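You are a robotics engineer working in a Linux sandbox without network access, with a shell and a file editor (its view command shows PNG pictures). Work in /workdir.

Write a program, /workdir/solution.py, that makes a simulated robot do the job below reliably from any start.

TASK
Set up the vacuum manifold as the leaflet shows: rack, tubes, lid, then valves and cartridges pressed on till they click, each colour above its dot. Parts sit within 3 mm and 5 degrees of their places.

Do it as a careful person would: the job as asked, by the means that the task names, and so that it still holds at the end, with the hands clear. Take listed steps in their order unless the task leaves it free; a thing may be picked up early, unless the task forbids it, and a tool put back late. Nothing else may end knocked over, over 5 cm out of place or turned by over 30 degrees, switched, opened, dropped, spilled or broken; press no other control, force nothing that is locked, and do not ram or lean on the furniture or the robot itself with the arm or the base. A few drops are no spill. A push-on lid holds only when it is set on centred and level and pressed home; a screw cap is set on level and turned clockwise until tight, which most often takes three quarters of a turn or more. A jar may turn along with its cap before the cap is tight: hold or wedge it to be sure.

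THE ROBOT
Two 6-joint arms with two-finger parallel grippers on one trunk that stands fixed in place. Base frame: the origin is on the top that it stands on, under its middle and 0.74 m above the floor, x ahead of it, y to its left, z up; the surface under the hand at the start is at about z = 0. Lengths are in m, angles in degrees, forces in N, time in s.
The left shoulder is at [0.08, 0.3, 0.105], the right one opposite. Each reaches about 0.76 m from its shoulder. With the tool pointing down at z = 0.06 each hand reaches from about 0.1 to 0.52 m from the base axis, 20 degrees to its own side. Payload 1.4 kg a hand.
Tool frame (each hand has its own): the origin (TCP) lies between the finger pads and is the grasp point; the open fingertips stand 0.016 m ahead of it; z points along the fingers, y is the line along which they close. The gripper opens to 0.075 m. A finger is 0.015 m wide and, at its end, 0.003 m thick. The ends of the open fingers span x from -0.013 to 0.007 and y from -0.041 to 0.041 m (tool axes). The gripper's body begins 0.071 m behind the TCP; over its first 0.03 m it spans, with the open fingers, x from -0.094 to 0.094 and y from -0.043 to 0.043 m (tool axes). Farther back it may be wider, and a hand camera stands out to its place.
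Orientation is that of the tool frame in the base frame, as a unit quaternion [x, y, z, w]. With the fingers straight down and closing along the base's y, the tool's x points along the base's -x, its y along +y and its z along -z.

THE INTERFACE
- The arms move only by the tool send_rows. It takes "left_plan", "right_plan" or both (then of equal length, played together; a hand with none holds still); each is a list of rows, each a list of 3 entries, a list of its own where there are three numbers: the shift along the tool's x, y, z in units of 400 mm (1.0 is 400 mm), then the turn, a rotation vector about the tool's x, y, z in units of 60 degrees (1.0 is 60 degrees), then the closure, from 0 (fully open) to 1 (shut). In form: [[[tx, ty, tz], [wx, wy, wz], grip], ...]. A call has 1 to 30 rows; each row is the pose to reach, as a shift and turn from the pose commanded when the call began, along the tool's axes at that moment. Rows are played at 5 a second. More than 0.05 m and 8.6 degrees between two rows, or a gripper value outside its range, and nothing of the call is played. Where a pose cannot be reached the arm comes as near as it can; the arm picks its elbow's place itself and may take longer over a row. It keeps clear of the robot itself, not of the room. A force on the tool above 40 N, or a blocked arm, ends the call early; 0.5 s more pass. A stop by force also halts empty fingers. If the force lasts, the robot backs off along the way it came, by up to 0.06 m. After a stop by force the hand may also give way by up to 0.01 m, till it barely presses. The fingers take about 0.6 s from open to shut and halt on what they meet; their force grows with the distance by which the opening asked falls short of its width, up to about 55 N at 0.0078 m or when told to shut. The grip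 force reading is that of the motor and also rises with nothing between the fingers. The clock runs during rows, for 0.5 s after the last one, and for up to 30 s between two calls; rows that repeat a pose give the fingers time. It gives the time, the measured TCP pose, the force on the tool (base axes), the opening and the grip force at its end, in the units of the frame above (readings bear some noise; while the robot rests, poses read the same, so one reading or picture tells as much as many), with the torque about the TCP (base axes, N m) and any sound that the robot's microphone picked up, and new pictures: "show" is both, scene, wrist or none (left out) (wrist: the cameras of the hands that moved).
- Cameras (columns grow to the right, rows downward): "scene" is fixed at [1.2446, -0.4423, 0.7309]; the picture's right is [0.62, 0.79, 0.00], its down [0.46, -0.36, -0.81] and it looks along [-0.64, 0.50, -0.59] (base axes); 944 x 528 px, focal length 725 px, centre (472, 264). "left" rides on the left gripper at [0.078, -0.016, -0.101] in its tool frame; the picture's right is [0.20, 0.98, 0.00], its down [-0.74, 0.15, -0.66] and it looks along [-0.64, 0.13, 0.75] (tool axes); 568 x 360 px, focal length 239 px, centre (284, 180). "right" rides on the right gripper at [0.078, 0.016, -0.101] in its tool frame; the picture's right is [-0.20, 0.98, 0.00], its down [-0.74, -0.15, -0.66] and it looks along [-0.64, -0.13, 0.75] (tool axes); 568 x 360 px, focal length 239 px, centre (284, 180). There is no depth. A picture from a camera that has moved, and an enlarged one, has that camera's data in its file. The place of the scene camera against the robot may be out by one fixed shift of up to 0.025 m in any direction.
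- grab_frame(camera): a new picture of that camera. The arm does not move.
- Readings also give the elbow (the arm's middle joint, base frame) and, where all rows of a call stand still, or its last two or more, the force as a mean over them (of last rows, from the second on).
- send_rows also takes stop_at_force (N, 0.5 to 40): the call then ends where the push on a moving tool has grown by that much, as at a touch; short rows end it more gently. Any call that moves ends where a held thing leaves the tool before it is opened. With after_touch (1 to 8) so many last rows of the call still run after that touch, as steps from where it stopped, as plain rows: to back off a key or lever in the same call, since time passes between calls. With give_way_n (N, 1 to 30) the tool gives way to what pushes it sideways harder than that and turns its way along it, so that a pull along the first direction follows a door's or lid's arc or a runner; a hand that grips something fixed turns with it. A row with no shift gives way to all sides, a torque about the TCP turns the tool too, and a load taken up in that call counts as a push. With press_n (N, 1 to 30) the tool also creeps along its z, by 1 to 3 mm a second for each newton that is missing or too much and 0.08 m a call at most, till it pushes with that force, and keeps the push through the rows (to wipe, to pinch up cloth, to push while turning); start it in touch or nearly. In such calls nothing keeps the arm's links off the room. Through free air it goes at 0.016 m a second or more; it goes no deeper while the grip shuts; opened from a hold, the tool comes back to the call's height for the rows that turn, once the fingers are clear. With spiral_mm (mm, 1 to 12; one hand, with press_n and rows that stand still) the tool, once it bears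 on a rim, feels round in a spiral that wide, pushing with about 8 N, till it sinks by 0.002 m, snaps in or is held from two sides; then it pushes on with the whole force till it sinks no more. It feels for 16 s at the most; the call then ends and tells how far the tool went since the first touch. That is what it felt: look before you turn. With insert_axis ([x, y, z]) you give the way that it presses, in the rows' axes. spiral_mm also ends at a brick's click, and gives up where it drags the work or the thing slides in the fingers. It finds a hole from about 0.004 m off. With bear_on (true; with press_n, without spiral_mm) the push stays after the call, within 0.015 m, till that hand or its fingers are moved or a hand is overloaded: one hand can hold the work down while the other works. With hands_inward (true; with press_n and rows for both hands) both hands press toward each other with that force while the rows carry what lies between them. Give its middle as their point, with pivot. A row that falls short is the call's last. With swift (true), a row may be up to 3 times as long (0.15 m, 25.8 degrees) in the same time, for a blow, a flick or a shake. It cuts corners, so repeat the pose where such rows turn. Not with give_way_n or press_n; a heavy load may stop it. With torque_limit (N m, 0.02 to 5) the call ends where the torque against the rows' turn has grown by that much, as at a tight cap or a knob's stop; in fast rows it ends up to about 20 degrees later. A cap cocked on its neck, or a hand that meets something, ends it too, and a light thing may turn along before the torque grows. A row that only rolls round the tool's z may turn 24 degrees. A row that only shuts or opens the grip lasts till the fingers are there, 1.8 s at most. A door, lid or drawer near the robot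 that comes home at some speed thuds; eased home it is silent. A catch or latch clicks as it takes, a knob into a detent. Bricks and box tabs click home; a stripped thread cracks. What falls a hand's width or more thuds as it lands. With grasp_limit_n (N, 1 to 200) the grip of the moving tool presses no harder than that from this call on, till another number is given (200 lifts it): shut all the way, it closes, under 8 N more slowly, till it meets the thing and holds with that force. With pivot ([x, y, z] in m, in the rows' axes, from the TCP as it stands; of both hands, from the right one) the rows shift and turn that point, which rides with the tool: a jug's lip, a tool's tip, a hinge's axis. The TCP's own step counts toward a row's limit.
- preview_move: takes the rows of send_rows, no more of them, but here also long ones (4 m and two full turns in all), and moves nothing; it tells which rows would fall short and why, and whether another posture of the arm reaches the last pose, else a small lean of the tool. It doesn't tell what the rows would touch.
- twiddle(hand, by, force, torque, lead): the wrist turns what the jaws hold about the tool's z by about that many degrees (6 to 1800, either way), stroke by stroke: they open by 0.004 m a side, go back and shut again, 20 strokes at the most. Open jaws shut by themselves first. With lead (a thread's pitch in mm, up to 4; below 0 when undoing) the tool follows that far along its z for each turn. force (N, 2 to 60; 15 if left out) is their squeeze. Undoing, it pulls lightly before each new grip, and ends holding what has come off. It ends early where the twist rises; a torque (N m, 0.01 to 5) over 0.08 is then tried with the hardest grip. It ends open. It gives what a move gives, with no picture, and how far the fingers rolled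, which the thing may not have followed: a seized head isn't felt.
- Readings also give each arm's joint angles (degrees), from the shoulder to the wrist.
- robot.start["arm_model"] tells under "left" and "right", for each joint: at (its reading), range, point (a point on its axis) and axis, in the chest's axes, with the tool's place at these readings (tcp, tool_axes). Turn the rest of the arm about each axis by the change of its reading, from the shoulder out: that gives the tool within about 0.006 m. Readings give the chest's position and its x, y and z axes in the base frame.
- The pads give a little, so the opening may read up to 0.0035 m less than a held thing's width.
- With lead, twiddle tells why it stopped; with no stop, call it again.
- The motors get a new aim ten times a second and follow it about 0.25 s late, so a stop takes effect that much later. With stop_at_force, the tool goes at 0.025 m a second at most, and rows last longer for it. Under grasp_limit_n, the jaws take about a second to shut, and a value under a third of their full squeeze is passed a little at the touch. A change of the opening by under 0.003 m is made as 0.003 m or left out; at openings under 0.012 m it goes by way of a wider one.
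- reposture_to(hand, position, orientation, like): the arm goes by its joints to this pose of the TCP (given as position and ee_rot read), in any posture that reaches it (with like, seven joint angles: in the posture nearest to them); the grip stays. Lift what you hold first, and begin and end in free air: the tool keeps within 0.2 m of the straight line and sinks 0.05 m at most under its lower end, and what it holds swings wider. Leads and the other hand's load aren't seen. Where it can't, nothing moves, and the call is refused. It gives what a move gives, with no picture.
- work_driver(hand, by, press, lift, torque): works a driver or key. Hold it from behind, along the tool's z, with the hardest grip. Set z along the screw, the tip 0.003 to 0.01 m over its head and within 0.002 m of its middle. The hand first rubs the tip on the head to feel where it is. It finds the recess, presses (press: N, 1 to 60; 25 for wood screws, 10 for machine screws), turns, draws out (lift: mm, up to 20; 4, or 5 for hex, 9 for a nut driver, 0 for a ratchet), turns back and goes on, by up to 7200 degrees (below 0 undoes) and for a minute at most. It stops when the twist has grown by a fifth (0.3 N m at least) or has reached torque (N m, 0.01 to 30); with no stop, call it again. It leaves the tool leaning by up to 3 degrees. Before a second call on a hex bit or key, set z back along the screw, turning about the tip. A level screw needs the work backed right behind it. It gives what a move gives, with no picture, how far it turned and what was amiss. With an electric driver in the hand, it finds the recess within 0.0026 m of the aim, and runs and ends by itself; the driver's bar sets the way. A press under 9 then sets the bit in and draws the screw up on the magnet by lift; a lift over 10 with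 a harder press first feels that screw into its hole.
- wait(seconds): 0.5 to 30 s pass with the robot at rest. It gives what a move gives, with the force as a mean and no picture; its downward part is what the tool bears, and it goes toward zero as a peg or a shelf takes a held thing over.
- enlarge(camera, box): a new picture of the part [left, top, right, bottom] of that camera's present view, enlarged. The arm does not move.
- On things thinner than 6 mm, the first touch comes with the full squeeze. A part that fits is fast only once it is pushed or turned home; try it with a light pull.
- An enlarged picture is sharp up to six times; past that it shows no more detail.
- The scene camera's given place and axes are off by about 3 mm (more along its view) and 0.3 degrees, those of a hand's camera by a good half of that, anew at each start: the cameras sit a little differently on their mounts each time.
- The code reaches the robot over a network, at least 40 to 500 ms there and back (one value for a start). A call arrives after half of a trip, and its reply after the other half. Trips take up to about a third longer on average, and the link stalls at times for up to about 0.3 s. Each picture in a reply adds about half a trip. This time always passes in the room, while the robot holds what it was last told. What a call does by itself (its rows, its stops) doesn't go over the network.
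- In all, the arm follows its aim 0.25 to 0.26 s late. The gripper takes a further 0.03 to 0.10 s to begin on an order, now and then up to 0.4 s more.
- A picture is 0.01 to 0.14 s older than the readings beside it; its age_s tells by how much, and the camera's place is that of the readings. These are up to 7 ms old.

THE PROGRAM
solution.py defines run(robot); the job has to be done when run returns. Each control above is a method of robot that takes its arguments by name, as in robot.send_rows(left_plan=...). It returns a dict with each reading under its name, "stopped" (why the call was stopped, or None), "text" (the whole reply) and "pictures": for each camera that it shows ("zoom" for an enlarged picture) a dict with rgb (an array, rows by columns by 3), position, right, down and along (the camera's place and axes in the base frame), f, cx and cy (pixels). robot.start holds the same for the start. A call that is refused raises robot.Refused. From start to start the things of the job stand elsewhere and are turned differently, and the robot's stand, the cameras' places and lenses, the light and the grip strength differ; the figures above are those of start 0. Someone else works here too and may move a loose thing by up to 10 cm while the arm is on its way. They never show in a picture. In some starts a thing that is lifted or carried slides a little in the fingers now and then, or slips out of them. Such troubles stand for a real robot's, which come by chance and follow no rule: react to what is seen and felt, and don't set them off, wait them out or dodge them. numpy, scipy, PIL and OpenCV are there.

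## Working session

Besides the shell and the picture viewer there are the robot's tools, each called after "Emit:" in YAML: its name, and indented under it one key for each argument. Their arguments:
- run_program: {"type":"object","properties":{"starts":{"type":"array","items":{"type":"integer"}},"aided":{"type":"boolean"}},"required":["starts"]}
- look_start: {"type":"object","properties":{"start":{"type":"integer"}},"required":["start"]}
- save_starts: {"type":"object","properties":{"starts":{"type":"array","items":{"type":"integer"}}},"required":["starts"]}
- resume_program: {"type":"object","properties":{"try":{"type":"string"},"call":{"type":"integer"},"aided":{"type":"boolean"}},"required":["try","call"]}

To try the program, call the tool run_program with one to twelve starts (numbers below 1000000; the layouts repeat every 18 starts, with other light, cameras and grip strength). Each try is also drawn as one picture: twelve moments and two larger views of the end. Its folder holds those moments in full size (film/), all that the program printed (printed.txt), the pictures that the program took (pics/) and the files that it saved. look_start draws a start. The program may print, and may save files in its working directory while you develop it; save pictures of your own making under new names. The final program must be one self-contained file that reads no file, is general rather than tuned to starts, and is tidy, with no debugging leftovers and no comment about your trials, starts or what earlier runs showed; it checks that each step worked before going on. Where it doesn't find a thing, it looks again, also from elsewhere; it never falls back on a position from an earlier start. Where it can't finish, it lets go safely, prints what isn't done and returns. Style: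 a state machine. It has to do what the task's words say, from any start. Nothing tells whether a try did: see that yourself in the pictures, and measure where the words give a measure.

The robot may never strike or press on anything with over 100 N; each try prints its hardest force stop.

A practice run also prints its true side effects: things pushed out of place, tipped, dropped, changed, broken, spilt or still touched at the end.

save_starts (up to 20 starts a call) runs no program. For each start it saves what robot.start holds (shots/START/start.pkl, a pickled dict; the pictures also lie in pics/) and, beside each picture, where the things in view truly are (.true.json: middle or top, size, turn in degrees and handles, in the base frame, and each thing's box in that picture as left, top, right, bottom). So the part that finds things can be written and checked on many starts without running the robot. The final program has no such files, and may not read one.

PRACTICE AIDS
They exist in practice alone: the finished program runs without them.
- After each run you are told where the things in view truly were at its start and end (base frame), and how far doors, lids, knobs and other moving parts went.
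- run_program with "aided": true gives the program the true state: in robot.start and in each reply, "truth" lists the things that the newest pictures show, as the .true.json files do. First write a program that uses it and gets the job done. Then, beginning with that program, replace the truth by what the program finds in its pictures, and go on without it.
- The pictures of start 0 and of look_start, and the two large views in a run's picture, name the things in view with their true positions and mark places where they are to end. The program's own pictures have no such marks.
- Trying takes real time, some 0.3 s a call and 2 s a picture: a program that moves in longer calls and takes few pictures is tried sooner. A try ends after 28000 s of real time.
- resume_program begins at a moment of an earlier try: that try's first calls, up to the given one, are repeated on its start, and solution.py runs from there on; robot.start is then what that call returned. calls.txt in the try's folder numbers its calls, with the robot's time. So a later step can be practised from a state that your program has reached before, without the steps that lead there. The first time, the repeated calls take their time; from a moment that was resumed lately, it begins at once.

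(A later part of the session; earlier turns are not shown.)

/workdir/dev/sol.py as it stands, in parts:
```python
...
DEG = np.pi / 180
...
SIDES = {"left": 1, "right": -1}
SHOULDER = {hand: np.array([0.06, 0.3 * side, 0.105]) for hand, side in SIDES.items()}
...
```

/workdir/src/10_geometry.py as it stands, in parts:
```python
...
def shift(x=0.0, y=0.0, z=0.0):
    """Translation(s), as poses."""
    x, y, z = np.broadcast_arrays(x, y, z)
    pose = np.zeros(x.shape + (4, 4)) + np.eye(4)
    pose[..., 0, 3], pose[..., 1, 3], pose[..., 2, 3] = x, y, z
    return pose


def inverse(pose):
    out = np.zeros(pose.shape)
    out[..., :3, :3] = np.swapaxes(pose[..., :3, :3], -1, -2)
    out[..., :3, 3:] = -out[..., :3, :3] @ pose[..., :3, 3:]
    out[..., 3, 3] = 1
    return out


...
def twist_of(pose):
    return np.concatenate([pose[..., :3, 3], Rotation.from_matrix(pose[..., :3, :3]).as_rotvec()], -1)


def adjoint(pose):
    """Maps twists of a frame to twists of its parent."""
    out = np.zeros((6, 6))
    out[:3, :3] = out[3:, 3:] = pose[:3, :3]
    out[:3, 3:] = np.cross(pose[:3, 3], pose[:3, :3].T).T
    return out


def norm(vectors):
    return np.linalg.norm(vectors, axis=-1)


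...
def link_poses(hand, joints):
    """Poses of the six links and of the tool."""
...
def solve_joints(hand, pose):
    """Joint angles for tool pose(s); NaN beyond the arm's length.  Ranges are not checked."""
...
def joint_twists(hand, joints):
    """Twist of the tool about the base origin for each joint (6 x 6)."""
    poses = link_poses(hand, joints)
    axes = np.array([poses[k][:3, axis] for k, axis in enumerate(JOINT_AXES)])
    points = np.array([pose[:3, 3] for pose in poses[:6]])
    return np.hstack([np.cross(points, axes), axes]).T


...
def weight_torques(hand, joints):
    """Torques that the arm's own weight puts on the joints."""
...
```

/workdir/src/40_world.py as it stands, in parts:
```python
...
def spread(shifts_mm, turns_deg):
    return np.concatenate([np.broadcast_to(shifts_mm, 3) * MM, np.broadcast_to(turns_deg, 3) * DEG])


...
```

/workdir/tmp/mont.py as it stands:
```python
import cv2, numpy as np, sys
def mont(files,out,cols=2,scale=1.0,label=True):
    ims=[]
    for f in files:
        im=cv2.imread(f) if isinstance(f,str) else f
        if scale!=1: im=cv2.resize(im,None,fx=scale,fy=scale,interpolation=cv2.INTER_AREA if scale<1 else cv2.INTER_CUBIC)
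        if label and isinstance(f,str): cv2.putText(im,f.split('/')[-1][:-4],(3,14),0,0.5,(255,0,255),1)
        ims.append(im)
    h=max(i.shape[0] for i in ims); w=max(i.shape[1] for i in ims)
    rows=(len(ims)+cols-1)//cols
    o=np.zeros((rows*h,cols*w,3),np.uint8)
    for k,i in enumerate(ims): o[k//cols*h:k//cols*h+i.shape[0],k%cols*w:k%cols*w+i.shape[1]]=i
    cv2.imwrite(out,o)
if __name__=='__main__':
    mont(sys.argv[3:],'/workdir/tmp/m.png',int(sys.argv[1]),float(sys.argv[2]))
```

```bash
PORT_X = {colour: (k - 1.5) * 44 * MM for k, colour in enumerate(COLOURS)}
SLOT_X = (np.arange(4) - 1.5) * 52 * MM
SLOT_Y = {"valve": -62 * MM, "cartridge": 0.0, "tube": 62 * MM}
RAIL_TOP = {"valve": 20 * MM, "cartridge": 36 * MM, "tube": 46 * MM}
BOARD_TOP = 8 * MM
TANK_FLOOR, TANK_RIM = 12 * MM, 124 * MM
RACK_FLOOR, RACK_DECK = 4 * MM, 60 * MM
LID_SEAT, LID_TOP = 27 * MM, 53 * MM
TIP = 8 * MM
LENGTH = {"tube": 100 * MM, "valve": 29 * MM, "cartridge": 74 * MM}


def stand_shape(_):
    solids = [Box(110, 95, (0, 8), "dark", 2.5)]
    for kind, hole in (("valve", 3.5), ("cartridge", 8.5), ("tube", 8.9)):
        y, top = SLOT_Y[kind] / MM, RAIL_TOP[kind] / MM
        solids.append(Box(100, (y - 15, y + 15), (8, top), "grey"))
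        solids += [disc(x / MM, y, top, hole, "dark", traced=kind != "tube") for x in SLOT_X]
    return solids


def board_shape(_):
    return [Box(115, 115, (0, 8), "dark", 2.5)]


def tank_shape(_):
    solids = [Box(108, 52, (0, 12), "dark", 3),
              Box(96, (-46.3, -46), (17, 41), "white", traced=False, hard=False),
              Rod((126, -9, 86), (126, 9, 86), 22, "unknown", traced=False),
              Rod((102, 0, 52), (154, 0, 52), 7, "unknown", traced=False)]
    for side in (-1, 1):
        solids.append(Box(102, sorted((38 * side, 46 * side)), (12, 124), "glass", traced=False))
        solids.append(Box(sorted((94 * side, 102 * side)), 38, (12, 124), "glass", traced=False))
    return solids + [Rod((x / MM, -45.9, 29), (x / MM, -46.4, 29), 9, colour, traced=False, hard=False)
                     for colour, x in PORT_X.items()]


def rack_shape(_):
    solids = [Box(92.5, 36.5, (0, 4), "white", 1.5), Box(91, 18, (15, 20), "white"),
              Box(91, 18, (55, 60), "white"), Box(8, 6, (60, 98), "white", 2)]
    solids += [post(x, y, 4, 55, 3, "white") for x in (-84, 84) for y in (-12, 12)]
    return solids + [disc(x / MM, 0, z, 10.5, "unknown", traced=False) for x in PORT_X.values() for z in (20, 60)]


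def lid_shape(_):
    solids = [Box(104, 48, (28, 36), "white", 2), Box(86, 14, (36, 53), "white")]
    solids += [post(x, y, 0, 28, 3.5, "unknown", traced=False) for x in (-89.5, 89.5) for y in (-33, 33)]
    for colour, x in PORT_X.items():
        solids += [disc(x / MM, 0, 53, 11.5, colour), disc(x / MM, 0, 53.05, 5, "white")]
    return solids


def tube_shape(colour):
    return [post(0, 0, 72, 100, 8, colour), post(0, 0, 0, 72, 8, "clear", traced=False)]


def valve_shape(colour):
    return [post(0, 0, 8, 29, 8, colour), post(0, 0, 0, 8, 2.2, "white", traced=False)]


def cartridge_shape(colour):
    return [post(0, 0, 54, 72, 7.8, colour), post(0, 0, 72, 74, 10.5, colour),
            post(0, 0, 30, 54, 7.7, "milky"), post(0, 0, 12, 30, 7.7, "white"),
            post(0, 0, 0, 12, 2.2, "white", traced=False)]


SHAPES = {"stand": stand_shape, "board": board_shape, "tank": tank_shape, "rack": rack_shape,
          "lid": lid_shape, "tube": tube_shape, "valve": valve_shape, "cartridge": cartridge_shape}


def finger_shape(side):
    """A finger in the tool frame, with its pad in the plane y = 0."""
    def wedge(outline):
        return Hull([(x, side * y, z) for x, z, thick in outline for y in (0, thick)], "hand")
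    return [wedge([(3.5, 18, 3), (-7, 18, 3), (6.5, -10, 9), (-31, -10, 9)]),
            wedge([(6.5, -10, 9), (-31, -10, 9), (6.5, -48, 23), (-63, -48, 23)]),
            wedge([(6.5, -48, 23), (-66, -48, 23), (-92, -56, 23), (6.5, -72, 23), (-92, -72, 23)])]


def hand_shape(side):
    return [Box((-92, 5), 48, (-92, -64), "hand", traced=False),
            post(-44, 0, -200, -92, 31, "hand", traced=False),
            Rod((-20, 5 * side, -135), (86, 17 * side, -112), 7, "hand", traced=False)]


FINGER_SHAPES = {side: finger_shape(side) for side in (-1, 1)}
HAND_SHAPES = {hand: hand_shape(-side) for hand, side in SIDES.items()}
CAMERA_SHAPE = [Box(13, 13, (-26, -1), "hand", traced=False)]
LINK_SHAPES = [
    [post(0, 0, -105, 0, 45, "unknown", traced=False), Rod((20, -50, 0), (20, 50, 0), 42, "unknown", traced=False)],
    [post(0, 0, 0, 264, 42, "unknown", traced=False), Rod((0, -50, 264), (0, 50, 264), 42, "unknown", traced=False)],
    [Rod((-60, 0, 10), (-60, 0, 245), 38, "unknown", traced=False),
     Rod((0, 0, 0), (-60, 0, 40), 38, "unknown", traced=False),
     Rod((-60, -42, 245), (-60, 42, 245), 36, "unknown", traced=False)],
    [Rod((-100, 0, 74), (-30, 0, 74), 36, "unknown", traced=False),
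     Rod((0, 0, 0), (-70, 0, 60), 38, "unknown", traced=False)]]
FIXTURE_SHAPE = [post(0, 0, 0, 75, 52, "unknown", traced=False), post(0, 0, 75, 900, 25, "unknown", traced=False),
                 Box((22, 98), (198, 402), (0, 22), "unknown", traced=False),
                 Box((22, 98), (-402, -198), (0, 22), "unknown", traced=False)]
E
cat > 30_vision.py <<'E'


# ---------------------------------------------------------------------------------------------
# Pictures, and what the model predicts in them
# ---------------------------------------------------------------------------------------------

def tones(rgb):
    """Brightness and two hue coordinates that don't depend on it."""
    r, g, b = np.moveaxis(np.log(np.asarray(rgb, np.float32) + 14), -1, 0)
    return np.stack([(r + g) / 2, r - g, b - (r + g) / 2], -1)


CLASS_SPREAD = {"bench": (0.40, 0.075, 0.16), "dark": (0.42, 0.11, 0.20), "grey": (0.30, 0.06, 0.13),
                "white": (0.33, 0.075, 0.15), "red": (0.6, 0.35, 0.45), "yellow": (0.55, 0.16, 0.42),
                "green": (0.55, 0.25, 0.35), "blue": (0.6, 0.25, 0.33)}


class View:
    """One picture with its lens, balanced so that the bench has its usual colour."""

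    def __init__(self, camera, picture, gain=None):
        self.camera = camera
        self.focal, self.middle = picture["f"], np.array([picture["cx"], picture["cy"]]) - 0.5
        raw = np.asarray(picture["rgb"], np.float32)
        self.size = np.array(raw.shape[1::-1])
        self.gain = self.bench_gain(raw, np.ones(3) if gain is None else gain)
        self.rgb = cv2.GaussianBlur(raw, (0, 0), 0.7) * self.gain.astype(np.float32)
        self.pose = None
        self.maps = {}

    @staticmethod
    def bench_gain(raw, fallback):
        pixels = raw[::4, ::4].reshape(-1, 3)
        _, redness, blueness = tones(pixels).T
        bench = (redness < -0.03) & (redness > -0.3) & (blueness < -0.2) & (pixels[:, 1] > 70)
        if bench.mean() < 0.05:
            return fallback
        pixels = pixels[bench]
        bright = pixels[pixels[:, 1] >= np.percentile(pixels[:, 1], 35)]
        return PAINT_RGB[PAINT["bench"]] / np.median(bright, axis=0)

    def pixels(self, points):
        """Pixels of points given in the camera's frame."""
        return self.focal * points[..., :2] / np.maximum(points[..., 2:], 1e-3) + self.middle

    def project(self, points):
        return self.pixels(carry(inverse(self.pose), points))

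    def rays(self, pixels):
        flat_rays = (np.asarray(pixels, float) - self.middle) / self.focal
        return unit(np.concatenate([flat_rays, np.ones(flat_rays.shape[:-1] + (1,))], -1)) @ self.pose[:3, :3].T

    def inside(self, pixels, border=0):
        return np.all((pixels >= border) & (pixels <= self.size - 1 - border), -1)

    def scale(self, point):
        """Pixels a metre at a point."""
        return self.focal / max(carry(inverse(self.pose), point)[2], 0.03)

    def classes(self, blur=0):
        """How likely each pixel shows each of the first paints, blurred by so many pixels."""
        if blur not in self.maps:
            if blur:
                self.maps[blur] = cv2.blur(cv2.blur(self.classes(), (2 * blur + 1,) * 2), (blur | 1,) * 2)
            else:
                tone = tones(self.rgb)
                odds = [np.full(tone.shape[:2], 0.01, np.float32)]
                for name, spread in CLASS_SPREAD.items():
                    miss = (tone - tones(0.88 * PAINT_RGB[PAINT[name]])) / np.float32(spread)
                    odds.append(np.exp(-0.5 * np.minimum(np.einsum("ijk,ijk->ij", miss, miss), 60)))
                odds = np.stack(odds, -1)
                self.maps[blur] = (255 * odds / odds.sum(-1, keepdims=True)).astype(np.uint8)
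        return self.maps[blur]


class Hits:
    """What rays from one point meet among placed shapes, each given as (owner, pose, solids)."""

    def __init__(self, shapes, origin, rays):
        self.depth = np.where(rays[:, 2] < -1e-3, -origin[2] / np.minimum(rays[:, 2], -1e-3), 9.0)
        x, y, _ = (origin + self.depth[:, None] * rays).T
        self.paint = np.where((x > 0) & (x < 0.85) & (y > -0.24) & (y < 0.4), PAINT["bench"], PAINT["unknown"])
        self.shape = np.full(len(rays), -1)
        upward, veils = np.ones(len(rays)), []
        for index, (_, pose, solids) in enumerate(shapes):
            start, local = carry(inverse(pose), origin), rays @ pose[:3, :3]
            for solid in solids:
                offset = solid.centre - start
                gap = offset @ offset - solid.reach ** 2
                near = np.flatnonzero(local @ offset > np.sqrt(gap)) if gap > 0 else np.arange(len(rays))
                if not len(near):
                    continue
                depth, normal = solid.hit(start, local[near])
                if PAINT_OPACITY[solid.paint] < 1:
                    veils.append((near, depth, solid.paint))
                    continue
                closer = depth < self.depth[near]
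                near = near[closer]
                self.depth[near], self.paint[near], self.shape[near] = depth[closer], solid.paint, index
                upward[near] = normal[closer] @ pose[2, :3]
        self.points = origin + self.depth[:, None] * rays
        self.rgb = PAINT_RGB[self.paint] * (0.75 + 0.25 * upward)[:, None]
        self.veiled = np.zeros(len(rays), bool)
        for near, depth, paint in veils:
            near = near[depth < self.depth[near]]
            self.rgb[near] += PAINT_OPACITY[paint] * (PAINT_RGB[paint] - self.rgb[near])
            self.veiled[near] = True


def outline_samples(view, pose, solids, spacing):
    """Points and tangents on a shape's edges and silhouettes, about `spacing` pixels apart."""
    eye = carry(inverse(pose), view.pose[:3, 3])
    points, tangents, groups = [], [], []
    for solid in solids:
        step = max(spacing * norm(solid.centre - eye) / view.focal, 0.7 * MM, solid.reach / 25)
        for start, end, radius in solid.lines:
            count = int(norm(end - start) / step)
            along = start + ((np.arange(count) + 0.5) / max(count, 1))[:, None] * (end - start)
            tangent = unit(end - start)
            to_eye = eye - start - ((eye - start) @ tangent) * tangent
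            sine = min(radius / max(norm(to_eye), 1e-6), 1.0)
            for side in (-1, 1) if radius else (0,):
                across = side * np.sqrt(1 - sine ** 2) * np.cross(tangent, unit(to_eye))
                points.append(along + radius * (across + sine * unit(to_eye)))
                tangents.append(np.tile(tangent, (count, 1)))
        for centre, axis, radius in solid.circles:
            count = max(int(2 * np.pi * radius / step), 8)
            angle = (np.arange(count) * 2 * np.pi / count)[:, None]
            first = unit(np.cross(axis, (1.0, 0.1, 0.2)))
            radial = np.cos(angle) * first + np.sin(angle) * np.cross(axis, first)
            points.append(centre + radius * radial)
            tangents.append(np.cross(axis, radial))
    if not points:
        return np.zeros((0, 3)), np.zeros((0, 3)), np.zeros(0, int)
    groups = np.repeat(np.arange(len(points)), [len(p) for p in points])
    return np.vstack(points), np.vstack(tangents), groups


class Outline:
    """The visible edges of some owners in a view, with the step of colour expected across each."""

    def __init__(self, view, shapes, owners, spacing=5):
        self.view = view
        eye, to_camera, columns = view.pose[:3, 3], inverse(view.pose), []
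        for index, (owner, pose, solids) in enumerate(shapes):
            if owner in owners:
                local, tangent, group = outline_samples(view, pose, solids, spacing)
                columns.append((local, carry(pose, local), tangent @ pose[:3, :3].T,
                                np.full(len(local), index), group + 1000 * index))
        local, world, tangent, shape, group = (np.concatenate(column) for column in zip(*columns))
        seen = carry(to_camera, world)
        pixel = view.pixels(seen)
        along = view.pixels(carry(to_camera, world + 0.1 * MM * tangent)) - pixel
        scale = view.focal / np.maximum(seen[:, 2], 1e-3)
        keep = np.flatnonzero((seen[:, 2] > 0.03) & view.inside(pixel, 4) & (norm(along) > 0.02 * MM * scale))
        normal = unit(along[keep, ::-1] * (1, -1))
        pixel, scale, depth = pixel[keep], scale[keep], norm(world[keep] - eye)
        aside = np.maximum(1.6, 1.4 * MM * scale)[:, None] * normal
        hits = Hits(shapes, eye, view.rays(np.vstack([pixel - aside, pixel + aside, pixel])))
        rgb, paint, reach, met = (a.reshape((3, len(keep)) + a.shape[1:])
                                  for a in (hits.rgb, hits.paint, hits.depth, hits.shape))
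        open_side = paint[:2] == PAINT["unknown"]
        hidden = reach[2] < depth - np.where(met[2] == shape[keep], 6 * MM, 2 * MM)
        hidden |= ((reach[:2] < depth - 12 * MM) & (met[:2] != shape[keep])).any(0)
        hidden |= (open_side & (reach[:2] < depth + 4 * MM)).any(0) | open_side.all(0)
        plain = (paint[0] == paint[1]) & (norm(rgb[1] - rgb[0]) < 200) & (met[0] == met[1])
        good = ~hidden & ~plain & (norm(rgb[1] - rgb[0]) > 35)
        self.local, self.shape, self.group = local[keep][good], shape[keep][good], group[keep][good]
        self.normal, self.scale = normal[good], scale[good]
        self.sides, self.open_side = rgb[:2, good], open_side[:, good]

    def match(self, pixel, reach):
        """Distance along each normal from `pixel` to the likeliest edge; NaN where there is none."""
        half = int(np.ceil(reach.max())) + 3
        offsets = np.arange(-half, half + 1, dtype=np.float32)
        where = (pixel[:, None] + offsets[:, None] * self.normal[:, None]).astype(np.float32)
        profile = cv2.remap(self.view.rgb, where[..., 0], where[..., 1], cv2.INTER_LINEAR,
                            borderMode=cv2.BORDER_REPLICATE)
        before, after, offsets = profile[:, :-4], profile[:, 4:], offsets[2:-2]
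        first = np.where(self.open_side[0, :, None, None], before, self.sides[0][:, None])
        second = np.where(self.open_side[1, :, None, None], after, self.sides[1][:, None])
        expected, change = second - first, profile[:, 3:-1] - profile[:, 1:-3]
        strength = np.maximum((change * unit(expected)).sum(-1), 0)
        hue_miss = sum(norm((tones(seen) - tones(want)) * (0.45, 1, 0.7)) ** 2
                       for seen, want in ((before, first), (after, second)))
        peak = (strength >= np.roll(strength, 1, 1)) & (strength > np.roll(strength, -1, 1))
        peak &= (strength > np.maximum(7, 0.1 * norm(expected))) & (strength > 0.5 * norm(change))
        peak &= (np.abs(offsets) <= reach[:, None]) & (hue_miss < 0.8)
        merit = peak * np.sqrt(strength) * np.exp(-2 * hue_miss - (offsets / reach[:, None]) ** 2)
        best = np.clip(merit.argmax(1), 1, len(offsets) - 2)
        low, top, high = (strength[np.arange(len(best)), best + k] for k in (-1, 0, 1))
        fine = 0.5 * (high - low) / np.maximum(2 * top - low - high, 1e-6)
        return np.where(merit.max(1) > 0, offsets[best] + np.clip(fine, -1, 1), np.nan)


class Template:
    """Points on and around some owners with the paint that they should show, for coarse searches."""

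    def __init__(self, view, shapes, owners, count=300, rim=12 * MM):
        balls = [(carry(pose, solid.centre), solid.reach + rim) for owner, pose, solids in shapes
                 if owner in owners for solid in solids]
        spans = np.array([view.project(centre) + sign * radius * view.scale(centre)
                          for centre, radius in balls for sign in (-1, 1)])
        low, high = np.maximum(spans.min(0), -0.3 * view.size), np.minimum(spans.max(0), 1.3 * view.size)
        high = np.maximum(high, low + 8)
        step = np.sqrt(np.prod(high - low) / (14 * count))
        columns, rows = np.arange(low[0], high[0], step), np.arange(low[1], high[1], step)
        hits = Hits(shapes, view.pose[:3, 3], view.rays(np.stack(grid(columns, rows), -1)))
        own = np.isin(hits.shape, [k for k, shape in enumerate(shapes) if shape[0] in owners])
        away = ndimage.distance_transform_edt(~own.reshape(len(columns), len(rows))).ravel() * step
        usable = (away <= np.maximum(rim * view.focal / hits.depth, step)) & own.any()
        usable &= (hits.paint != PAINT["unknown"]) & (hits.paint != PAINT["hand"])
        share = np.bincount(hits.paint[usable], minlength=len(PAINT))[hits.paint] + 8.0
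        order = np.argsort(np.random.default_rng(0).random(len(own)) * np.sqrt(share) + 1e6 * ~usable)
        chosen = order[:min(count, usable.sum())]
        self.view, self.points, self.paint = view, hits.points[chosen], hits.paint[chosen]

    def score(self, moves, blur):
        """Mean agreement with the picture (0 to 1) if the points were moved by each of the poses."""
        view, scores = self.view, []
        classes = view.classes(blur)
        for start in range(0, len(moves), 2000):
            pixel = np.rint(view.pixels(carry(inverse(view.pose) @ moves[start:start + 2000], self.points)))
            inside = view.inside(pixel)
            column, row = np.moveaxis(np.where(inside[..., None], pixel, 0).astype(int), -1, 0)
            scores.append(np.where(inside, classes[row, column, self.paint] / 255, 0.3).sum(1))
        return np.concatenate(scores) / max(len(self.points), 1)

    def search(self, frame, covariance, rounds=7, count=500):
        """The twist of a frame, drawn from a covariance, under which the points fit best."""
        random = np.random.default_rng(1)
        mean, spread = np.zeros(6), covariance * 1.5
        for _ in range(rounds):
            twists = random.multivariate_normal(mean, spread, count, method="eigh", check_valid="ignore")
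            twists[0] = mean
            moves = frame @ nudge(twists) @ inverse(frame)
            travel = norm(self.view.project(carry(moves[:40], self.points[:40]))
                          - self.view.project(carry(moves[0], self.points[:40])))
            blur = int(2 ** np.clip(np.round(np.log2(np.median(travel) / 3 + 1e-6)), 0, 4))
            scores = self.score(moves, blur)
            elite = twists[np.argsort(-scores)[:count // 16]]
            mean, spread = elite[:count // 50].mean(0), np.cov(elite.T) + 0.08 * spread
        return mean, self.score((frame @ nudge(mean) @ inverse(frame))[None], 1)[0]
E
cat > 40_world.py <<'E'


# ---------------------------------------------------------------------------------------------
# The world model and its filter
# ---------------------------------------------------------------------------------------------

def spread(shifts_mm, turns_deg):
    return np.concatenate([np.broadcast_to(shifts_mm, 3) * MM, np.broadcast_to(turns_deg, 3) * DEG])


class Frame:
    """A pose relative to a parent frame, with six error states in the filter."""

    def __init__(self, world):
        self.world, self.parent, self.local = world, None, np.eye(4)
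        self.states = world.new_states(6)
        world.frames.append(self)

    def put(self, parent, local, sigma):
        self.parent, self.local = parent, local
        self.world.forget(self.states, sigma)

    def pose(self):
        local = self.local @ nudge(self.world.error[self.states])
        return local if self.parent is None else self.parent.pose() @ local

    def jacobian(self):
        """Twist about the base origin for each error state."""
        out = np.zeros((6, len(self.world.error))) if self.parent is None else self.parent.jacobian()
        out[:, self.states] = adjoint(self.pose())
        return out


class Thing(Frame):
    def __init__(self, world, kind, colour=None):
        super().__init__(world)
        self.kind, self.colour = kind, colour
        self.name = f"{colour} {kind}" if colour else kind
        self.solids = SHAPES[kind](colour)
        self.known = False


class Linkage:
    """An arm's true joint angles: its readings plus an offset and a give under load for each joint."""

    PRIOR = np.concatenate([np.full(6, 2.0 * DEG), np.array([0.05, 0.2, 0.2, 0.6, 0.6, 0.6]) * DEG])

    def __init__(self, world, hand):
        self.world, self.hand = world, hand
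        self.states = world.new_states(len(self.PRIOR))
        self.values = np.zeros(len(self.PRIOR))
        world.forget(self.states, self.PRIOR)
        self.read, self.terms = None, None

    def error_terms(self, joints):
        return np.hstack([np.eye(6), np.diag(weight_torques(self.hand, joints))])

    def set_reading(self, joints):
        self.read, self.terms = joints, self.error_terms(joints)

    def joints(self):
        return self.read + self.terms @ (self.values + self.world.error[self.states])

    def pose(self):
        return tool_pose(self.hand, self.joints())

    def jacobian(self):
        out = np.zeros((6, len(self.world.error)))
        out[:, self.states] = joint_twists(self.hand, self.joints()) @ self.terms
        return out


def picture_pose(picture):
    pose = shift(*picture["position"])
    pose[:3, :3] = Rotation.from_matrix(np.array([picture[k] for k in ("right", "down", "along")]).T).as_matrix()
    return pose


def read_joints(reply, hand):
    """Joint angles from a reply, sharpened by its finer readings of the tool's and elbow's places."""
    a, side = np.array(reply[hand + "_joint angles"]) * DEG, SIDES[hand]
    joints = np.array([-side * a[0], a[1], a[3], a[4], -side * (a[5] - np.pi / 2), -side * a[6]])
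    poses, twists = link_poses(hand, joints), joint_twists(hand, joints)
    rows, misses = [np.eye(6) / (0.04 * DEG)], [np.zeros(6)]
    for key, link in (("_position", 6), ("_elbow", 2)):
        point = poses[link][:3, 3]
        rows.append((twists[:3] + np.cross(twists[3:].T, point).T) * (np.arange(6) < link) / (0.1 * MM))
        misses.append((reply[hand + key] - point) / (0.1 * MM))
    return joints + np.linalg.lstsq(np.vstack(rows), np.concatenate(misses), rcond=None)[0]


class World:
    """Where everything is, and how sure that is."""

    HAND_SLACK = spread(1.0, 0.3)

    def __init__(self, start):
        self.error, self.covariance, self.frames = np.zeros(0), np.zeros((0, 0)), []
        self.cameras = {name: Frame(self) for name in ("scene", "left", "right")}
        self.cameras["scene"].put(None, picture_pose(start["pictures"]["scene"]), spread(14, 0.35))
        self.arms, self.hands, self.openings = {}, {}, {}
        for hand in SIDES:
            self.arms[hand], self.hands[hand] = Linkage(self, hand), Frame(self)
            self.arms[hand].set_reading(read_joints(start, hand))
            self.hands[hand].put(self.arms[hand], np.eye(4), self.HAND_SLACK)
            mount = inverse(self.hands[hand].pose()) @ picture_pose(start["pictures"][hand])
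            self.cameras[hand].put(self.hands[hand], mount, spread(1.2, 0.2))
        self.stand, self.board, self.tank, self.rack, self.lid = (
            Thing(self, kind) for kind in ("stand", "board", "tank", "rack", "lid"))
        self.parts = {(kind, colour): Thing(self, kind, colour) for kind in LENGTH for colour in COLOURS}
        self.take_reading(start)

    def new_states(self, count):
        self.error, self.covariance = np.pad(self.error, (0, count)), np.pad(self.covariance, (0, count))
        return slice(len(self.error) - count, len(self.error))

    def forget(self, states, sigma, keep=0.0):
        """Replaces what is known of some states, but for a share, by a fresh uncertainty."""
        self.covariance[states] *= keep
        self.covariance[:, states] *= keep
        self.covariance[states, states] += np.diag(sigma ** 2) * (1 - keep ** 2)

    def loosen(self, frame, sigma):
        self.covariance[frame.states, frame.states] += np.diag(sigma ** 2)

    def take_reading(self, reply):
        for hand, arm in self.arms.items():
            joints, frame = read_joints(reply, hand), self.hands[hand]
            keep = np.exp(-max(np.abs(joints - arm.read).max() - 0.2 * DEG, 0) / (40 * DEG))
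            frame.local = nudge(keep * twist_of(frame.local))
            self.forget(frame.states, self.HAND_SLACK, keep)
            arm.set_reading(joints)
            self.openings[hand] = reply[hand + "_gripper_width"]

    def things(self):
        return [frame for frame in self.frames if isinstance(frame, Thing) and frame.known]

    def arm_shapes(self, hand):
        tool = self.hands[hand].pose()
        shapes = [(hand, pose, solids) for pose, solids in zip(link_poses(hand, self.arms[hand].joints()), LINK_SHAPES)]
        shapes += [(hand, tool @ shift(y=side * self.openings[hand] / 2), FINGER_SHAPES[side]) for side in (-1, 1)]
        return shapes + [(hand, tool, HAND_SHAPES[hand]), (hand, self.cameras[hand].pose(), CAMERA_SHAPE)]

    def shapes(self):
        shapes = [(thing, thing.pose(), thing.solids) for thing in self.things()]
        return shapes + self.arm_shapes("left") + self.arm_shapes("right") + [(None, np.eye(4), FIXTURE_SHAPE)]

    def relative_jacobian(self, frame, reference):
        """Twist of a frame against another, in its own axes, for each error state."""
        return adjoint(inverse(frame.pose())) @ (frame.jacobian() - reference.jacobian())

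    def relative_covariance(self, frame, reference):
        jacobian = self.relative_jacobian(frame, reference)
        return jacobian @ self.covariance @ jacobian.T

    def commit(self):
        """Moves the error states into the poses and values that they belong to."""
        for frame in self.frames:
            frame.local = frame.local @ nudge(self.error[frame.states])
        for arm in self.arms.values():
            arm.values = arm.values + self.error[arm.states]
        self.error[:] = 0

    def pull_in(self, view, things):
        """Coarse search for a rigid group of things; sets the error states as a start for `fit`."""
        camera = self.cameras[view.camera]
        view.pose = camera.pose()
        jacobian = self.relative_jacobian(things[0], camera)
        covariance = jacobian @ self.covariance @ jacobian.T
        template = Template(view, self.shapes(), things)
        if len(template.points) < 20:
            return 0.0
        twist, score = template.search(things[0].pose(), covariance)
        wanted = inverse(view.pose) @ things[0].pose() @ nudge(twist)
        for _ in range(3):
            miss = twist_of(inverse(things[0].pose()) @ camera.pose() @ wanted)
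            self.error += self.covariance @ jacobian.T @ np.linalg.solve(covariance + 1e-10 * np.eye(6), miss)
        return score

    def edge_equations(self, outline, shapes, reach_mm):
        """Normal equations of one view's edges, and for each owner how many edges fit, of how many."""
        view, camera = outline.view, self.cameras[outline.view.camera]
        view.pose, camera_jacobian = camera.pose(), camera.jacobian()
        information, pull, tally = np.zeros_like(self.covariance), np.zeros_like(self.error), {}
        for index in np.unique(outline.shape):
            outline.world[outline.shape == index] = carry(shapes[index][0].pose(), outline.local[outline.shape == index])
        seen = carry(inverse(view.pose), outline.world)
        reach = np.clip(reach_mm * MM * outline.scale, 1.5 + reach_mm / 2, 40)
        miss = outline.match(view.pixels(seen), reach)
        found = np.isfinite(miss)
        miss = np.nan_to_num(miss)
        slope = np.column_stack([outline.normal, -(outline.normal * seen[:, :2]).sum(1) / seen[:, 2]])
        slope = (slope * view.focal / seen[:, 2:]) @ view.pose[:3, :3].T
        rows = np.hstack([slope, np.cross(outline.world, slope)])
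        sigma = np.hypot(0.35, 0.2 * MM * outline.scale)
        _, group, size = np.unique(outline.group, return_inverse=True, return_counts=True)
        weight = found / (1 + (miss / np.maximum(1.5 * sigma, reach / 4)) ** 2) ** 2
        weight /= sigma ** 2 * (1 + size[group] / 4)
        for index in np.unique(outline.shape):
            own, thing = outline.shape == index, shapes[index][0]
            jacobian = thing.jacobian() - camera_jacobian
            weighted = rows[own].T * weight[own]
            information += jacobian.T @ (weighted @ rows[own]) @ jacobian
            pull += jacobian.T @ (weighted @ miss[own])
            tally[thing] = np.array([(found & (np.abs(miss) < 2.5 * sigma))[own].sum(), own.sum()])
        outline.miss = np.where(found, miss, np.nan)
        return information, pull, tally

    def fit(self, views, things, reaches=(4, 3, 2, 1.5, 1, 1)):
        """Matches the things' edges in present views.  Nothing is kept until `accept` is called."""
        posterior, tally = self.covariance, {}
        for step, reach in enumerate(reaches):
            if step in (0, len(reaches) // 2):
                shapes = self.shapes()
                for view in views:
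                    view.pose = self.cameras[view.camera].pose()
                outlines = [Outline(view, shapes, things) for view in views]
                for o in outlines: o.world = np.zeros_like(o.local)
            information, pull = np.zeros_like(self.covariance), np.zeros_like(self.error)
            tally = {thing: np.zeros(2) for thing in things}
            for outline in outlines:
                if len(outline.local):
                    more_information, more_pull, counts = self.edge_equations(outline, shapes, reach)
                    information, pull = information + more_information, pull + more_pull
                    for thing, count in counts.items():
                        tally[thing] += count
            posterior = np.linalg.solve(np.eye(len(pull)) + self.covariance @ information, self.covariance)
            self.error = posterior @ (pull + information @ self.error)
        for view in views:
            view.pose = self.cameras[view.camera].pose()
        self.outlines = outlines
        return (posterior + posterior.T) / 2, tally

    def accept(self, posterior):
        self.covariance = posterior
        self.commit()

    def reject(self):
        self.error[:] = 0
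E
cd .. && cat > build.py <<'E'
import glob,sys
src=''.join(open(f).read() for f in sorted(glob.glob('/workdir/src/*.py')))
open('/workdir/dev/sol.py','w').write(src)
E
cat > dev/util.py <<'E'
import os; os.environ['OPENBLAS_NUM_THREADS']='1'
import sys,json,glob,pickle,time; sys.path[:0]=['/workdir/dev','/workdir/tmp']
from sol import *
import sol
from mont import mont
np.set_printoptions(precision=2,suppress=True,linewidth=170)
NAMES={'manifold tank':('tank',(23,0,62)),'collection rack':('rack',(0,0,49)),'manifold lid':('lid',(0,0,26.5)),'lid board':('board',(0,0,4)),'cartridge board':('stand',(0,0,23))}
def tname(t):
    if t['name'] in NAMES: return NAMES[t['name']][0]
    w=t['name'].split(); return w[0]+' '+w[-1]
def mid(th):
    for k,c in NAMES.values():
        if k==th.kind: return np.array(c)*MM
    return np.array([0,0,LENGTH[th.kind]/2])
def allthings(w): return {f.name:f for f in w.frames if isinstance(f,sol.Thing)}
def loadpic(f):
    p=json.load(open(f[:-4]+'.json')); p['rgb']=cv2.imread(f)[...,::-1].copy(); p['file']=f; return p
def loadrun(run):
    L=pickle.load(open(f'/workdir/runs/{run}/log.pkl','rb'))
    F={c:sorted(glob.glob(f'/workdir/runs/{run}/pics/*_{c}.png'),key=lambda f:int(f.split('/')[-1].split('_')[0])) for c in ('scene','left','right','zoom')}
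    for l in L:
        for c in l['r']['pictures']: l['r']['pictures'][c]['file']=F[c].pop(0)
    return L
def draw(o,s=1):
    v=o.view; im=cv2.resize(np.clip(v.rgb,0,255).astype(np.uint8)[...,::-1].copy(),None,fx=s,fy=s,interpolation=cv2.INTER_CUBIC)
    if len(o.local)==0: return im
    P=v.project(o.world)
    for p,n,m in zip(P,o.normal,o.miss):
        a=tuple(np.rint(((p+.5)*s-.5)*16).astype(int))
        if np.isnan(m): cv2.circle(im,a,16,(0,0,255),-1,cv2.LINE_AA,4)
        else:
            cv2.line(im,a,tuple(np.rint(((p+n*m*4+.5)*s-.5)*16).astype(int)),(255,255,0),1,cv2.LINE_AA,4); cv2.circle(im,a,12,(255,0,255),-1,cv2.LINE_AA,4)
    return im
E
cat > tmp/cal1.py <<'E'
import sys; sys.path.insert(0,'/workdir/dev')
from util import *
run=sys.argv[1]; L=loadrun(run); st=L[0]['r']
def mk():
    w=World(st); A=allthings(w)
    for t in st['truth']+[dict(name='cartridge board',centre=[.29,.02,.023],yaw=0,tilt=0)]:
        th=A[tname(t)]
        if t['tilt']>0: continue
        c=np.array(t['centre']); 
        P=flat(*c,t['yaw']*DEG)@shift(*-mid(th)); P[2,3]=round(P[2,3]/0.004)*0.004
        th.put(None,P,spread((.3,.3,.01),(.01,.01,.3)) if th.kind not in('stand','tube') else spread(.01,.01)); th.known=True
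    return w
out=[];ims=[]
for l in L[1:]:
    for h in SIDES:
        if h in l['r']['pictures']:
            w=mk(); w.take_reading(l['r']); w.loosen(w.hands[h],spread(5,1)); t0=time.time()
            v=View(h,loadpic(l['r']['pictures'][h]['file']))
            sc=w.pull_in(v,w.things()); t1=time.time()
            post,tally=w.fit([v],w.things(),(6,4,3,2,2,1.5,1,1))
            T=sum(tally.values()); nom=picture_pose(l['r']['pictures'][h]); J=adjoint(inverse(v.pose))@w.cameras[h].jacobian()
            C=J@post@J.T
            print(l['n'],h,round(sc,2),T,twist_of(inverse(nom)@v.pose)/spread(1,1),np.sqrt(np.diag(C))/spread(1,1),round(t1-t0,2),round(time.time()-t1,2))
            out.append(dict(h=h,q=w.arms[h].read,pose=v.pose,nom=nom,C=C,T=T,n=l['n'],r=l['r'],cmd=l['cmd'][h])); ims.append(draw(w.outlines[0]))
pickle.dump(out,open(f'tmp/cal_{run}.pkl','wb'))
mont(ims[:5]+ims[-5:-1],'tmp/m.png',3)
E
python3 build.py; python3 tmp/cal1.py 004_start9 | awk 'NR%3==0'
```

```text
9 left 0.52 [439. 566.] [-2.61 -4.67 -2.6   1.46  1.27 -2.44] [0.19 0.35 0.17 0.07 0.04 0.05] 0.15 0.09
12 left 0.55 [374. 451.] [-1.33 -5.82  0.29 -0.87 -0.9  -1.21] [0.44 0.58 0.3  0.09 0.07 0.04] 0.17 0.09
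15 left 0.55 [407. 507.] [-8.77 -4.   -3.35  0.47  0.64 -2.92] [0.32 0.38 0.2  0.07 0.06 0.03] 0.17 0.1
18 left 0.58 [469. 559.] [ 2.08 -3.16 -0.62  0.69 -1.29 -0.53] [0.33 0.5  0.22 0.08 0.05 0.04] 0.17 0.1
21 left 0.66 [450. 516.] [ 0.72 -0.11  4.   -0.16  0.53  0.97] [0.42 0.5  0.34 0.08 0.08 0.05] 0.15 0.1
24 left 0.57 [455. 586.] [ 4.77 -2.76 -0.26  1.67 -0.16  1.03] [0.28 0.33 0.22 0.06 0.05 0.05] 0.17 0.11
27 left 0.63 [658. 762.] [-0.17 -1.48  0.4  -0.23  0.24  1.07] [0.26 0.4  0.16 0.08 0.04 0.03] 0.18 0.11
30 left 0.6 [534. 667.] [ 3.97 -2.84 -1.27  1.25 -0.22  0.71] [0.26 0.39 0.22 0.06 0.04 0.05] 0.17 0.11
33 left 0.51 [293. 414.] [-8.   -2.41 -1.57  0.72  0.67 -2.93] [0.3  0.47 0.2  0.1  0.06 0.06] 0.17 0.09
36 left 0.59 [540. 679.] [ 7.9  -1.78 -1.16  1.68 -0.48  1.9 ] [0.25 0.34 0.2  0.05 0.04 0.06] 0.15 0.11
39 left 0.4 [178. 215.] [ 1.26 -4.29 -3.17  1.53 -1.08 -0.62] [1.19 1.32 0.9  0.15 0.17 0.11] 0.15 0.07
42 right 0.46 [478. 609.] [-4.9  -9.86 -2.56 -0.76  2.27 -1.36] [0.29 0.47 0.22 0.07 0.04 0.05] 0.14 0.1
45 right 0.45 [520. 634.] [-1.13  5.81  4.48  0.39 -1.24 -0.51] [0.48 0.62 0.29 0.11 0.08 0.04] 0.15 0.09
48 right 0.5 [543. 660.] [ 0.02  5.36  5.54  0.14 -0.57 -1.28] [0.44 0.72 0.3  0.12 0.07 0.04] 0.14 0.1
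51 right 0.46 [478. 676.] [-1.8  -5.2  -1.43 -0.17  1.82 -2.39] [0.4  0.36 0.26 0.05 0.06 0.07] 0.15 0.1
54 right 0.44 [469. 609.] [-3.88 -1.69  3.54 -0.2   1.83 -3.57] [0.34 0.35 0.24 0.07 0.06 0.05] 0.15 0.1
57 right 0.45 [393. 541.] [-5.52 -3.08  2.29  0.04  0.96 -3.74] [0.59 0.46 0.23 0.07 0.08 0.07] 0.14 0.1
60 right 0.47 [485. 647.] [ 1.64 -4.95  2.9  -1.01  1.29 -2.33] [0.47 0.39 0.22 0.05 0.08 0.07] 0.14 0.1
63 right 0.46 [458. 617.] [ 3.79 -4.45  2.29 -0.35 -1.02 -2.39] [0.42 0.36 0.25 0.07 0.07 0.05] 0.14 0.1
66 right 0.49 [456. 651.] [-1.27 -8.06  1.76 -1.13  1.67 -1.76] [0.53 0.47 0.31 0.06 0.08 0.08] 0.16 0.09
69 right 0.47 [455. 666.] [-0.12 -8.17  1.84 -1.57  1.15 -2.27] [0.44 0.38 0.21 0.06 0.07 0.07] 0.16 0.1
72 right 0.31 [51. 58.] [-5.32 -0.67 -2.22 -1.46  1.26 -1.64] [2.63 5.03 6.53 0.49 0.48 0.28] 0.16 0.05
```

View /workdir/tmp/m.png

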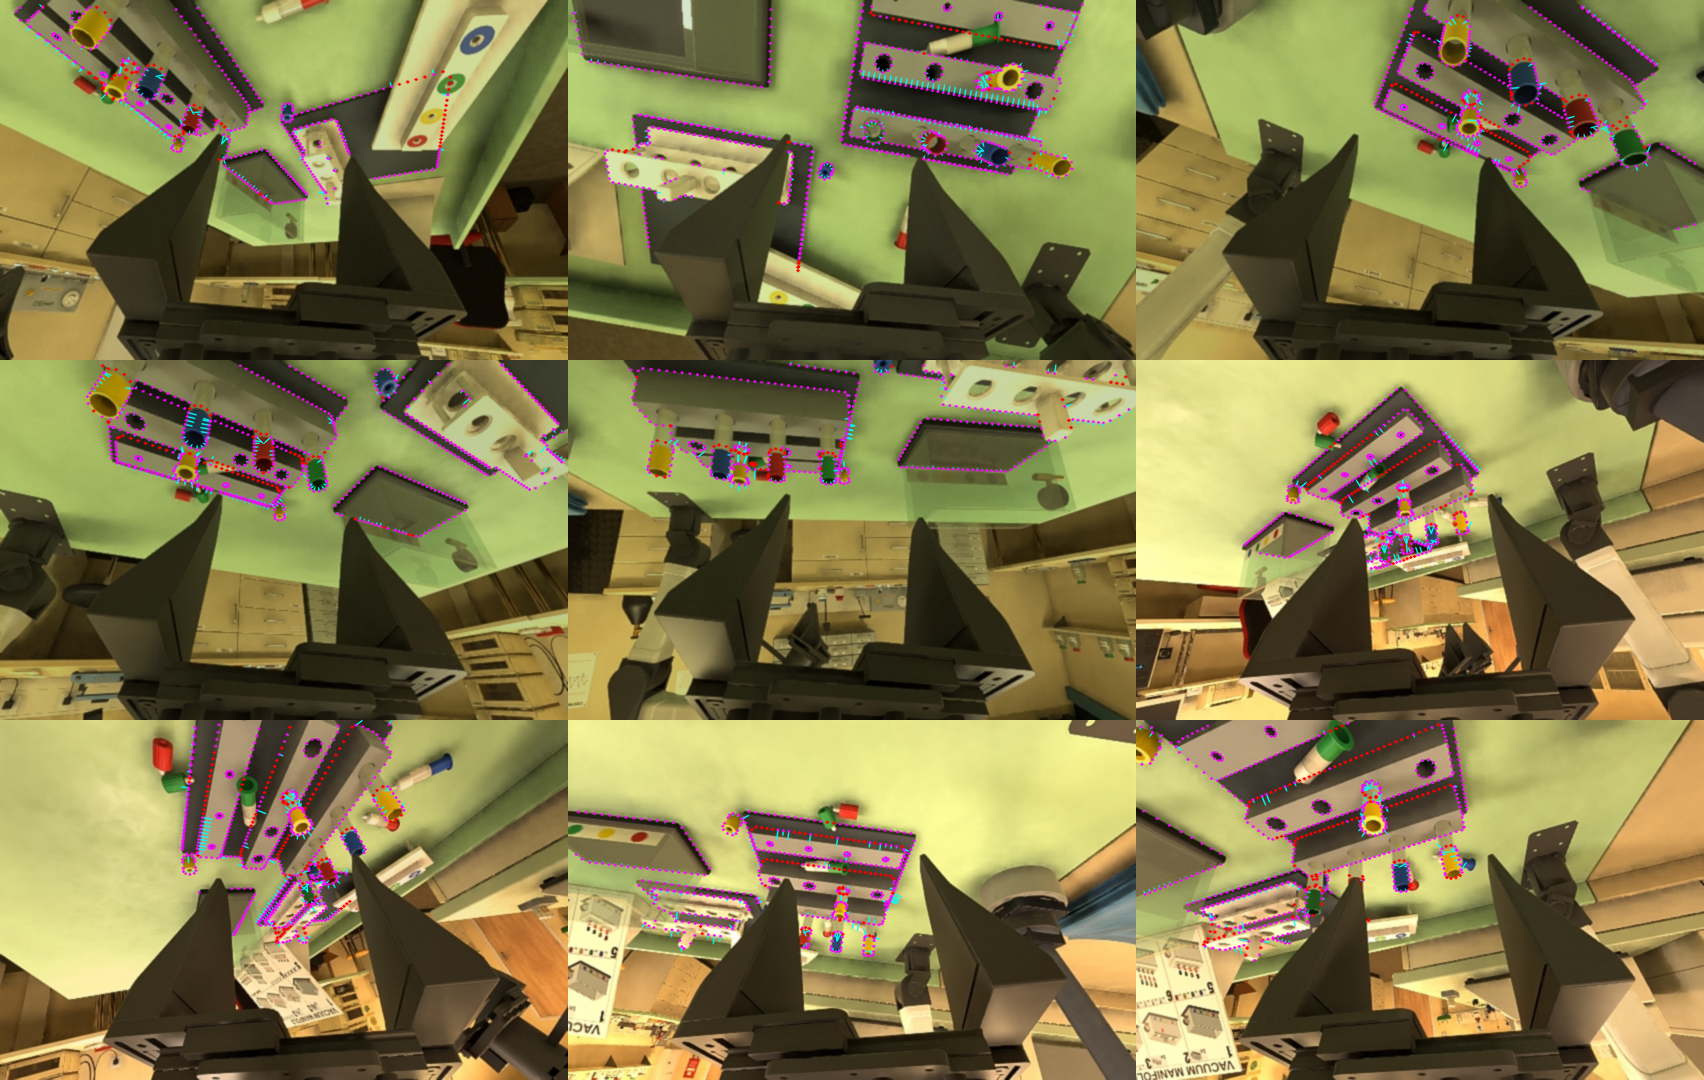

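```bash
cd /workdir; python3 tmp/cal1.py 004_start8 >/dev/null;  python3 tmp/cal1.py 004_start13 > /dev/null; cat > tmp/cal2.py <<'E'
import sys; sys.path.insert(0,'/workdir/dev')
from util import *
def feats(d):
    h,q=d['h'],d['q']; Ad=adjoint(inverse(d['nom'])); J=Ad@joint_twists(h,q)*DEG; g=weight_torques(h,q)
    lag=(solve_joints(h,d['cmd'])-q)/DEG; LP=link_poses(h,q)
    F=dict(off=J*3,mount=np.diag(spread(1.5,0.2)),grav=J*g*np.array([.1,.3,.3,1,1,1]),sgn=J*np.tanh(g/0.05),lag=J*np.sign(lag),gain=J*q,sin=np.hstack([J*np.sin(q),J*np.cos(q)]),sin2=np.hstack([J*np.sin(2*q),J*np.cos(2*q)]),
      base=Ad@adjoint(shift(*SHOULDER[h]))*spread(2,.5),geo=np.hstack([Ad@adjoint(P)*spread(1,.3) for P in LP]))
    return F
def fit(D,keys):
    W=[np.linalg.inv(np.linalg.cholesky(d['C']+np.diag(spread(.3,.05)**2))) for d in D]
    A=[np.hstack([d['F'][k] for k in keys]) for d in D]; y=[twist_of(inverse(d['nom'])@d['pose']) for d in D]
    wt=np.ones(len(D))
    for it in range(4):
        AA=np.vstack([k*w@a for w,a,k in zip(W,A,wt)]); yy=np.concatenate([k*w@a for w,a,k in zip(W,y,wt)])
        x=np.linalg.solve(AA.T@AA+np.eye(AA.shape[1]),AA.T@yy)
        R=np.array([b-a@x for a,b in zip(A,y)]); e=np.array([norm(w@r) for w,r in zip(W,R)]); wt=1/np.sqrt(1+(e/(2*np.median(e)))**4)
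    return x,R/spread(1,1),np.median(e)
S={}
for run in ('004_start8','004_start9','004_start13'):
    for h in SIDES:
        D=[d for d in pickle.load(open(f'tmp/cal_{run}.pkl','rb')) if d['h']==h and d['T'][0]>250 and d['T'][0]>0.6*d['T'][1]]
        for d in D: d['F']=feats(d)
        S[run,h]=D
if __name__=='__main__':
  print([len(D) for D in S.values()])
  b=['off','mount']
  for keys in [b]+[b+[k] for k in ('grav','sgn','lag','gain','sin','base','geo')]+[b+['grav',k] for k in ('sgn','lag','gain','sin','base','geo')]+[b+['grav','sgn',k] for k in ('lag','gain','sin','base','geo')]+[b+['grav','sgn','lag',k] for k in ('gain','sin','sin2','base','geo')]:
    o=[fit(D,keys) for D in S.values()]
    print(keys[2:],np.array([a[2] for a in o]),1.48*np.median(np.abs(np.vstack([a[1] for a in o])),0))
E
python3 tmp/cal2.py
```

```text
[32, 31, 29, 30, 32, 32]
[] [13.1  16.69 21.81 19.73 20.46 16.45] [2.97 2.08 1.84 0.46 0.94 0.69]
['grav'] [12.4  16.44 21.15 18.41 19.58 16.75] [3.22 2.02 1.81 0.46 0.89 0.75]
['sgn'] [13.05 17.73 21.48 18.55 19.9  16.61] [3.07 1.9  1.92 0.48 0.93 0.74]
['lag'] [11.29 15.87  9.99  9.27 13.2   8.17] [2.03 1.92 1.52 0.39 0.42 0.42]
['gain'] [11.38 17.66 12.42 16.69 16.6  10.09] [2.29 1.84 1.73 0.47 0.61 0.51]
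['sin'] [11.39 16.21 14.34 13.06 16.45  9.4 ] [2.41 1.81 1.74 0.45 0.59 0.49]
['base'] [ 8.16  6.69 21.55 18.1  15.2  16.5 ] [2.29 0.98 0.91 0.32 0.88 0.61]
['geo'] [ 9.58 13.03 18.28 17.76 14.04 16.13] [2.83 1.59 1.42 0.42 0.74 0.68]
['grav', 'sgn'] [12.41 16.01 21.18 18.14 19.38 16.79] [3.19 2.02 1.79 0.46 0.91 0.73]
['grav', 'lag'] [10.09 15.95 10.14  9.09 13.38  8.36] [1.97 1.81 1.47 0.41 0.4  0.4 ]
['grav', 'gain'] [11.47 17.36 12.47 16.37 16.47 10.06] [2.28 1.83 1.64 0.47 0.61 0.51]
['grav', 'sin'] [11.38 16.31 14.22 12.81 16.14  9.4 ] [2.43 1.79 1.7  0.44 0.59 0.48]
['grav', 'base'] [ 7.47  6.   19.95 18.37 15.35 16.17] [2.07 0.9  0.92 0.24 0.77 0.62]
['grav', 'geo'] [ 9.32 12.26 18.04 16.38 14.75 15.6 ] [2.82 1.26 1.41 0.37 0.69 0.64]
['grav', 'sgn', 'lag'] [10.09 15.92 10.27  9.75 12.47  8.61] [2.   1.79 1.45 0.4  0.42 0.41]
['grav', 'sgn', 'gain'] [11.47 16.9  12.4  16.58 16.26 10.4 ] [2.29 1.81 1.62 0.47 0.61 0.5 ]
['grav', 'sgn', 'sin'] [11.26 16.89 14.13 12.57 15.67  9.41] [2.39 1.79 1.63 0.45 0.6  0.47]
['grav', 'sgn', 'base'] [ 7.49  5.89 19.95 18.18 15.32 16.15] [2.07 0.91 0.94 0.24 0.75 0.62]
['grav', 'sgn', 'geo'] [ 9.39 12.25 17.65 16.25 15.13 15.71] [2.81 1.25 1.41 0.38 0.69 0.67]
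['grav', 'sgn', 'lag', 'gain'] [ 9.68 16.25  9.05  9.47 12.48  8.22] [1.85 1.79 1.43 0.38 0.41 0.39]
['grav', 'sgn', 'lag', 'sin'] [ 9.62 16.16  9.5   8.7  11.95  8.13] [1.83 1.72 1.4  0.38 0.38 0.39]
['grav', 'sgn', 'lag', 'sin2'] [10.03 15.52  8.99  7.72 11.78  8.35] [1.82 1.7  1.44 0.38 0.4  0.42]
['grav', 'sgn', 'lag', 'base'] [2.89 3.83 7.55 7.22 6.93 7.01] [1.06 0.7  0.53 0.17 0.25 0.27]
['grav', 'sgn', 'lag', 'geo'] [ 7.55 11.97  9.18  8.03  8.69  7.98] [1.87 1.23 1.05 0.29 0.29 0.34]
```

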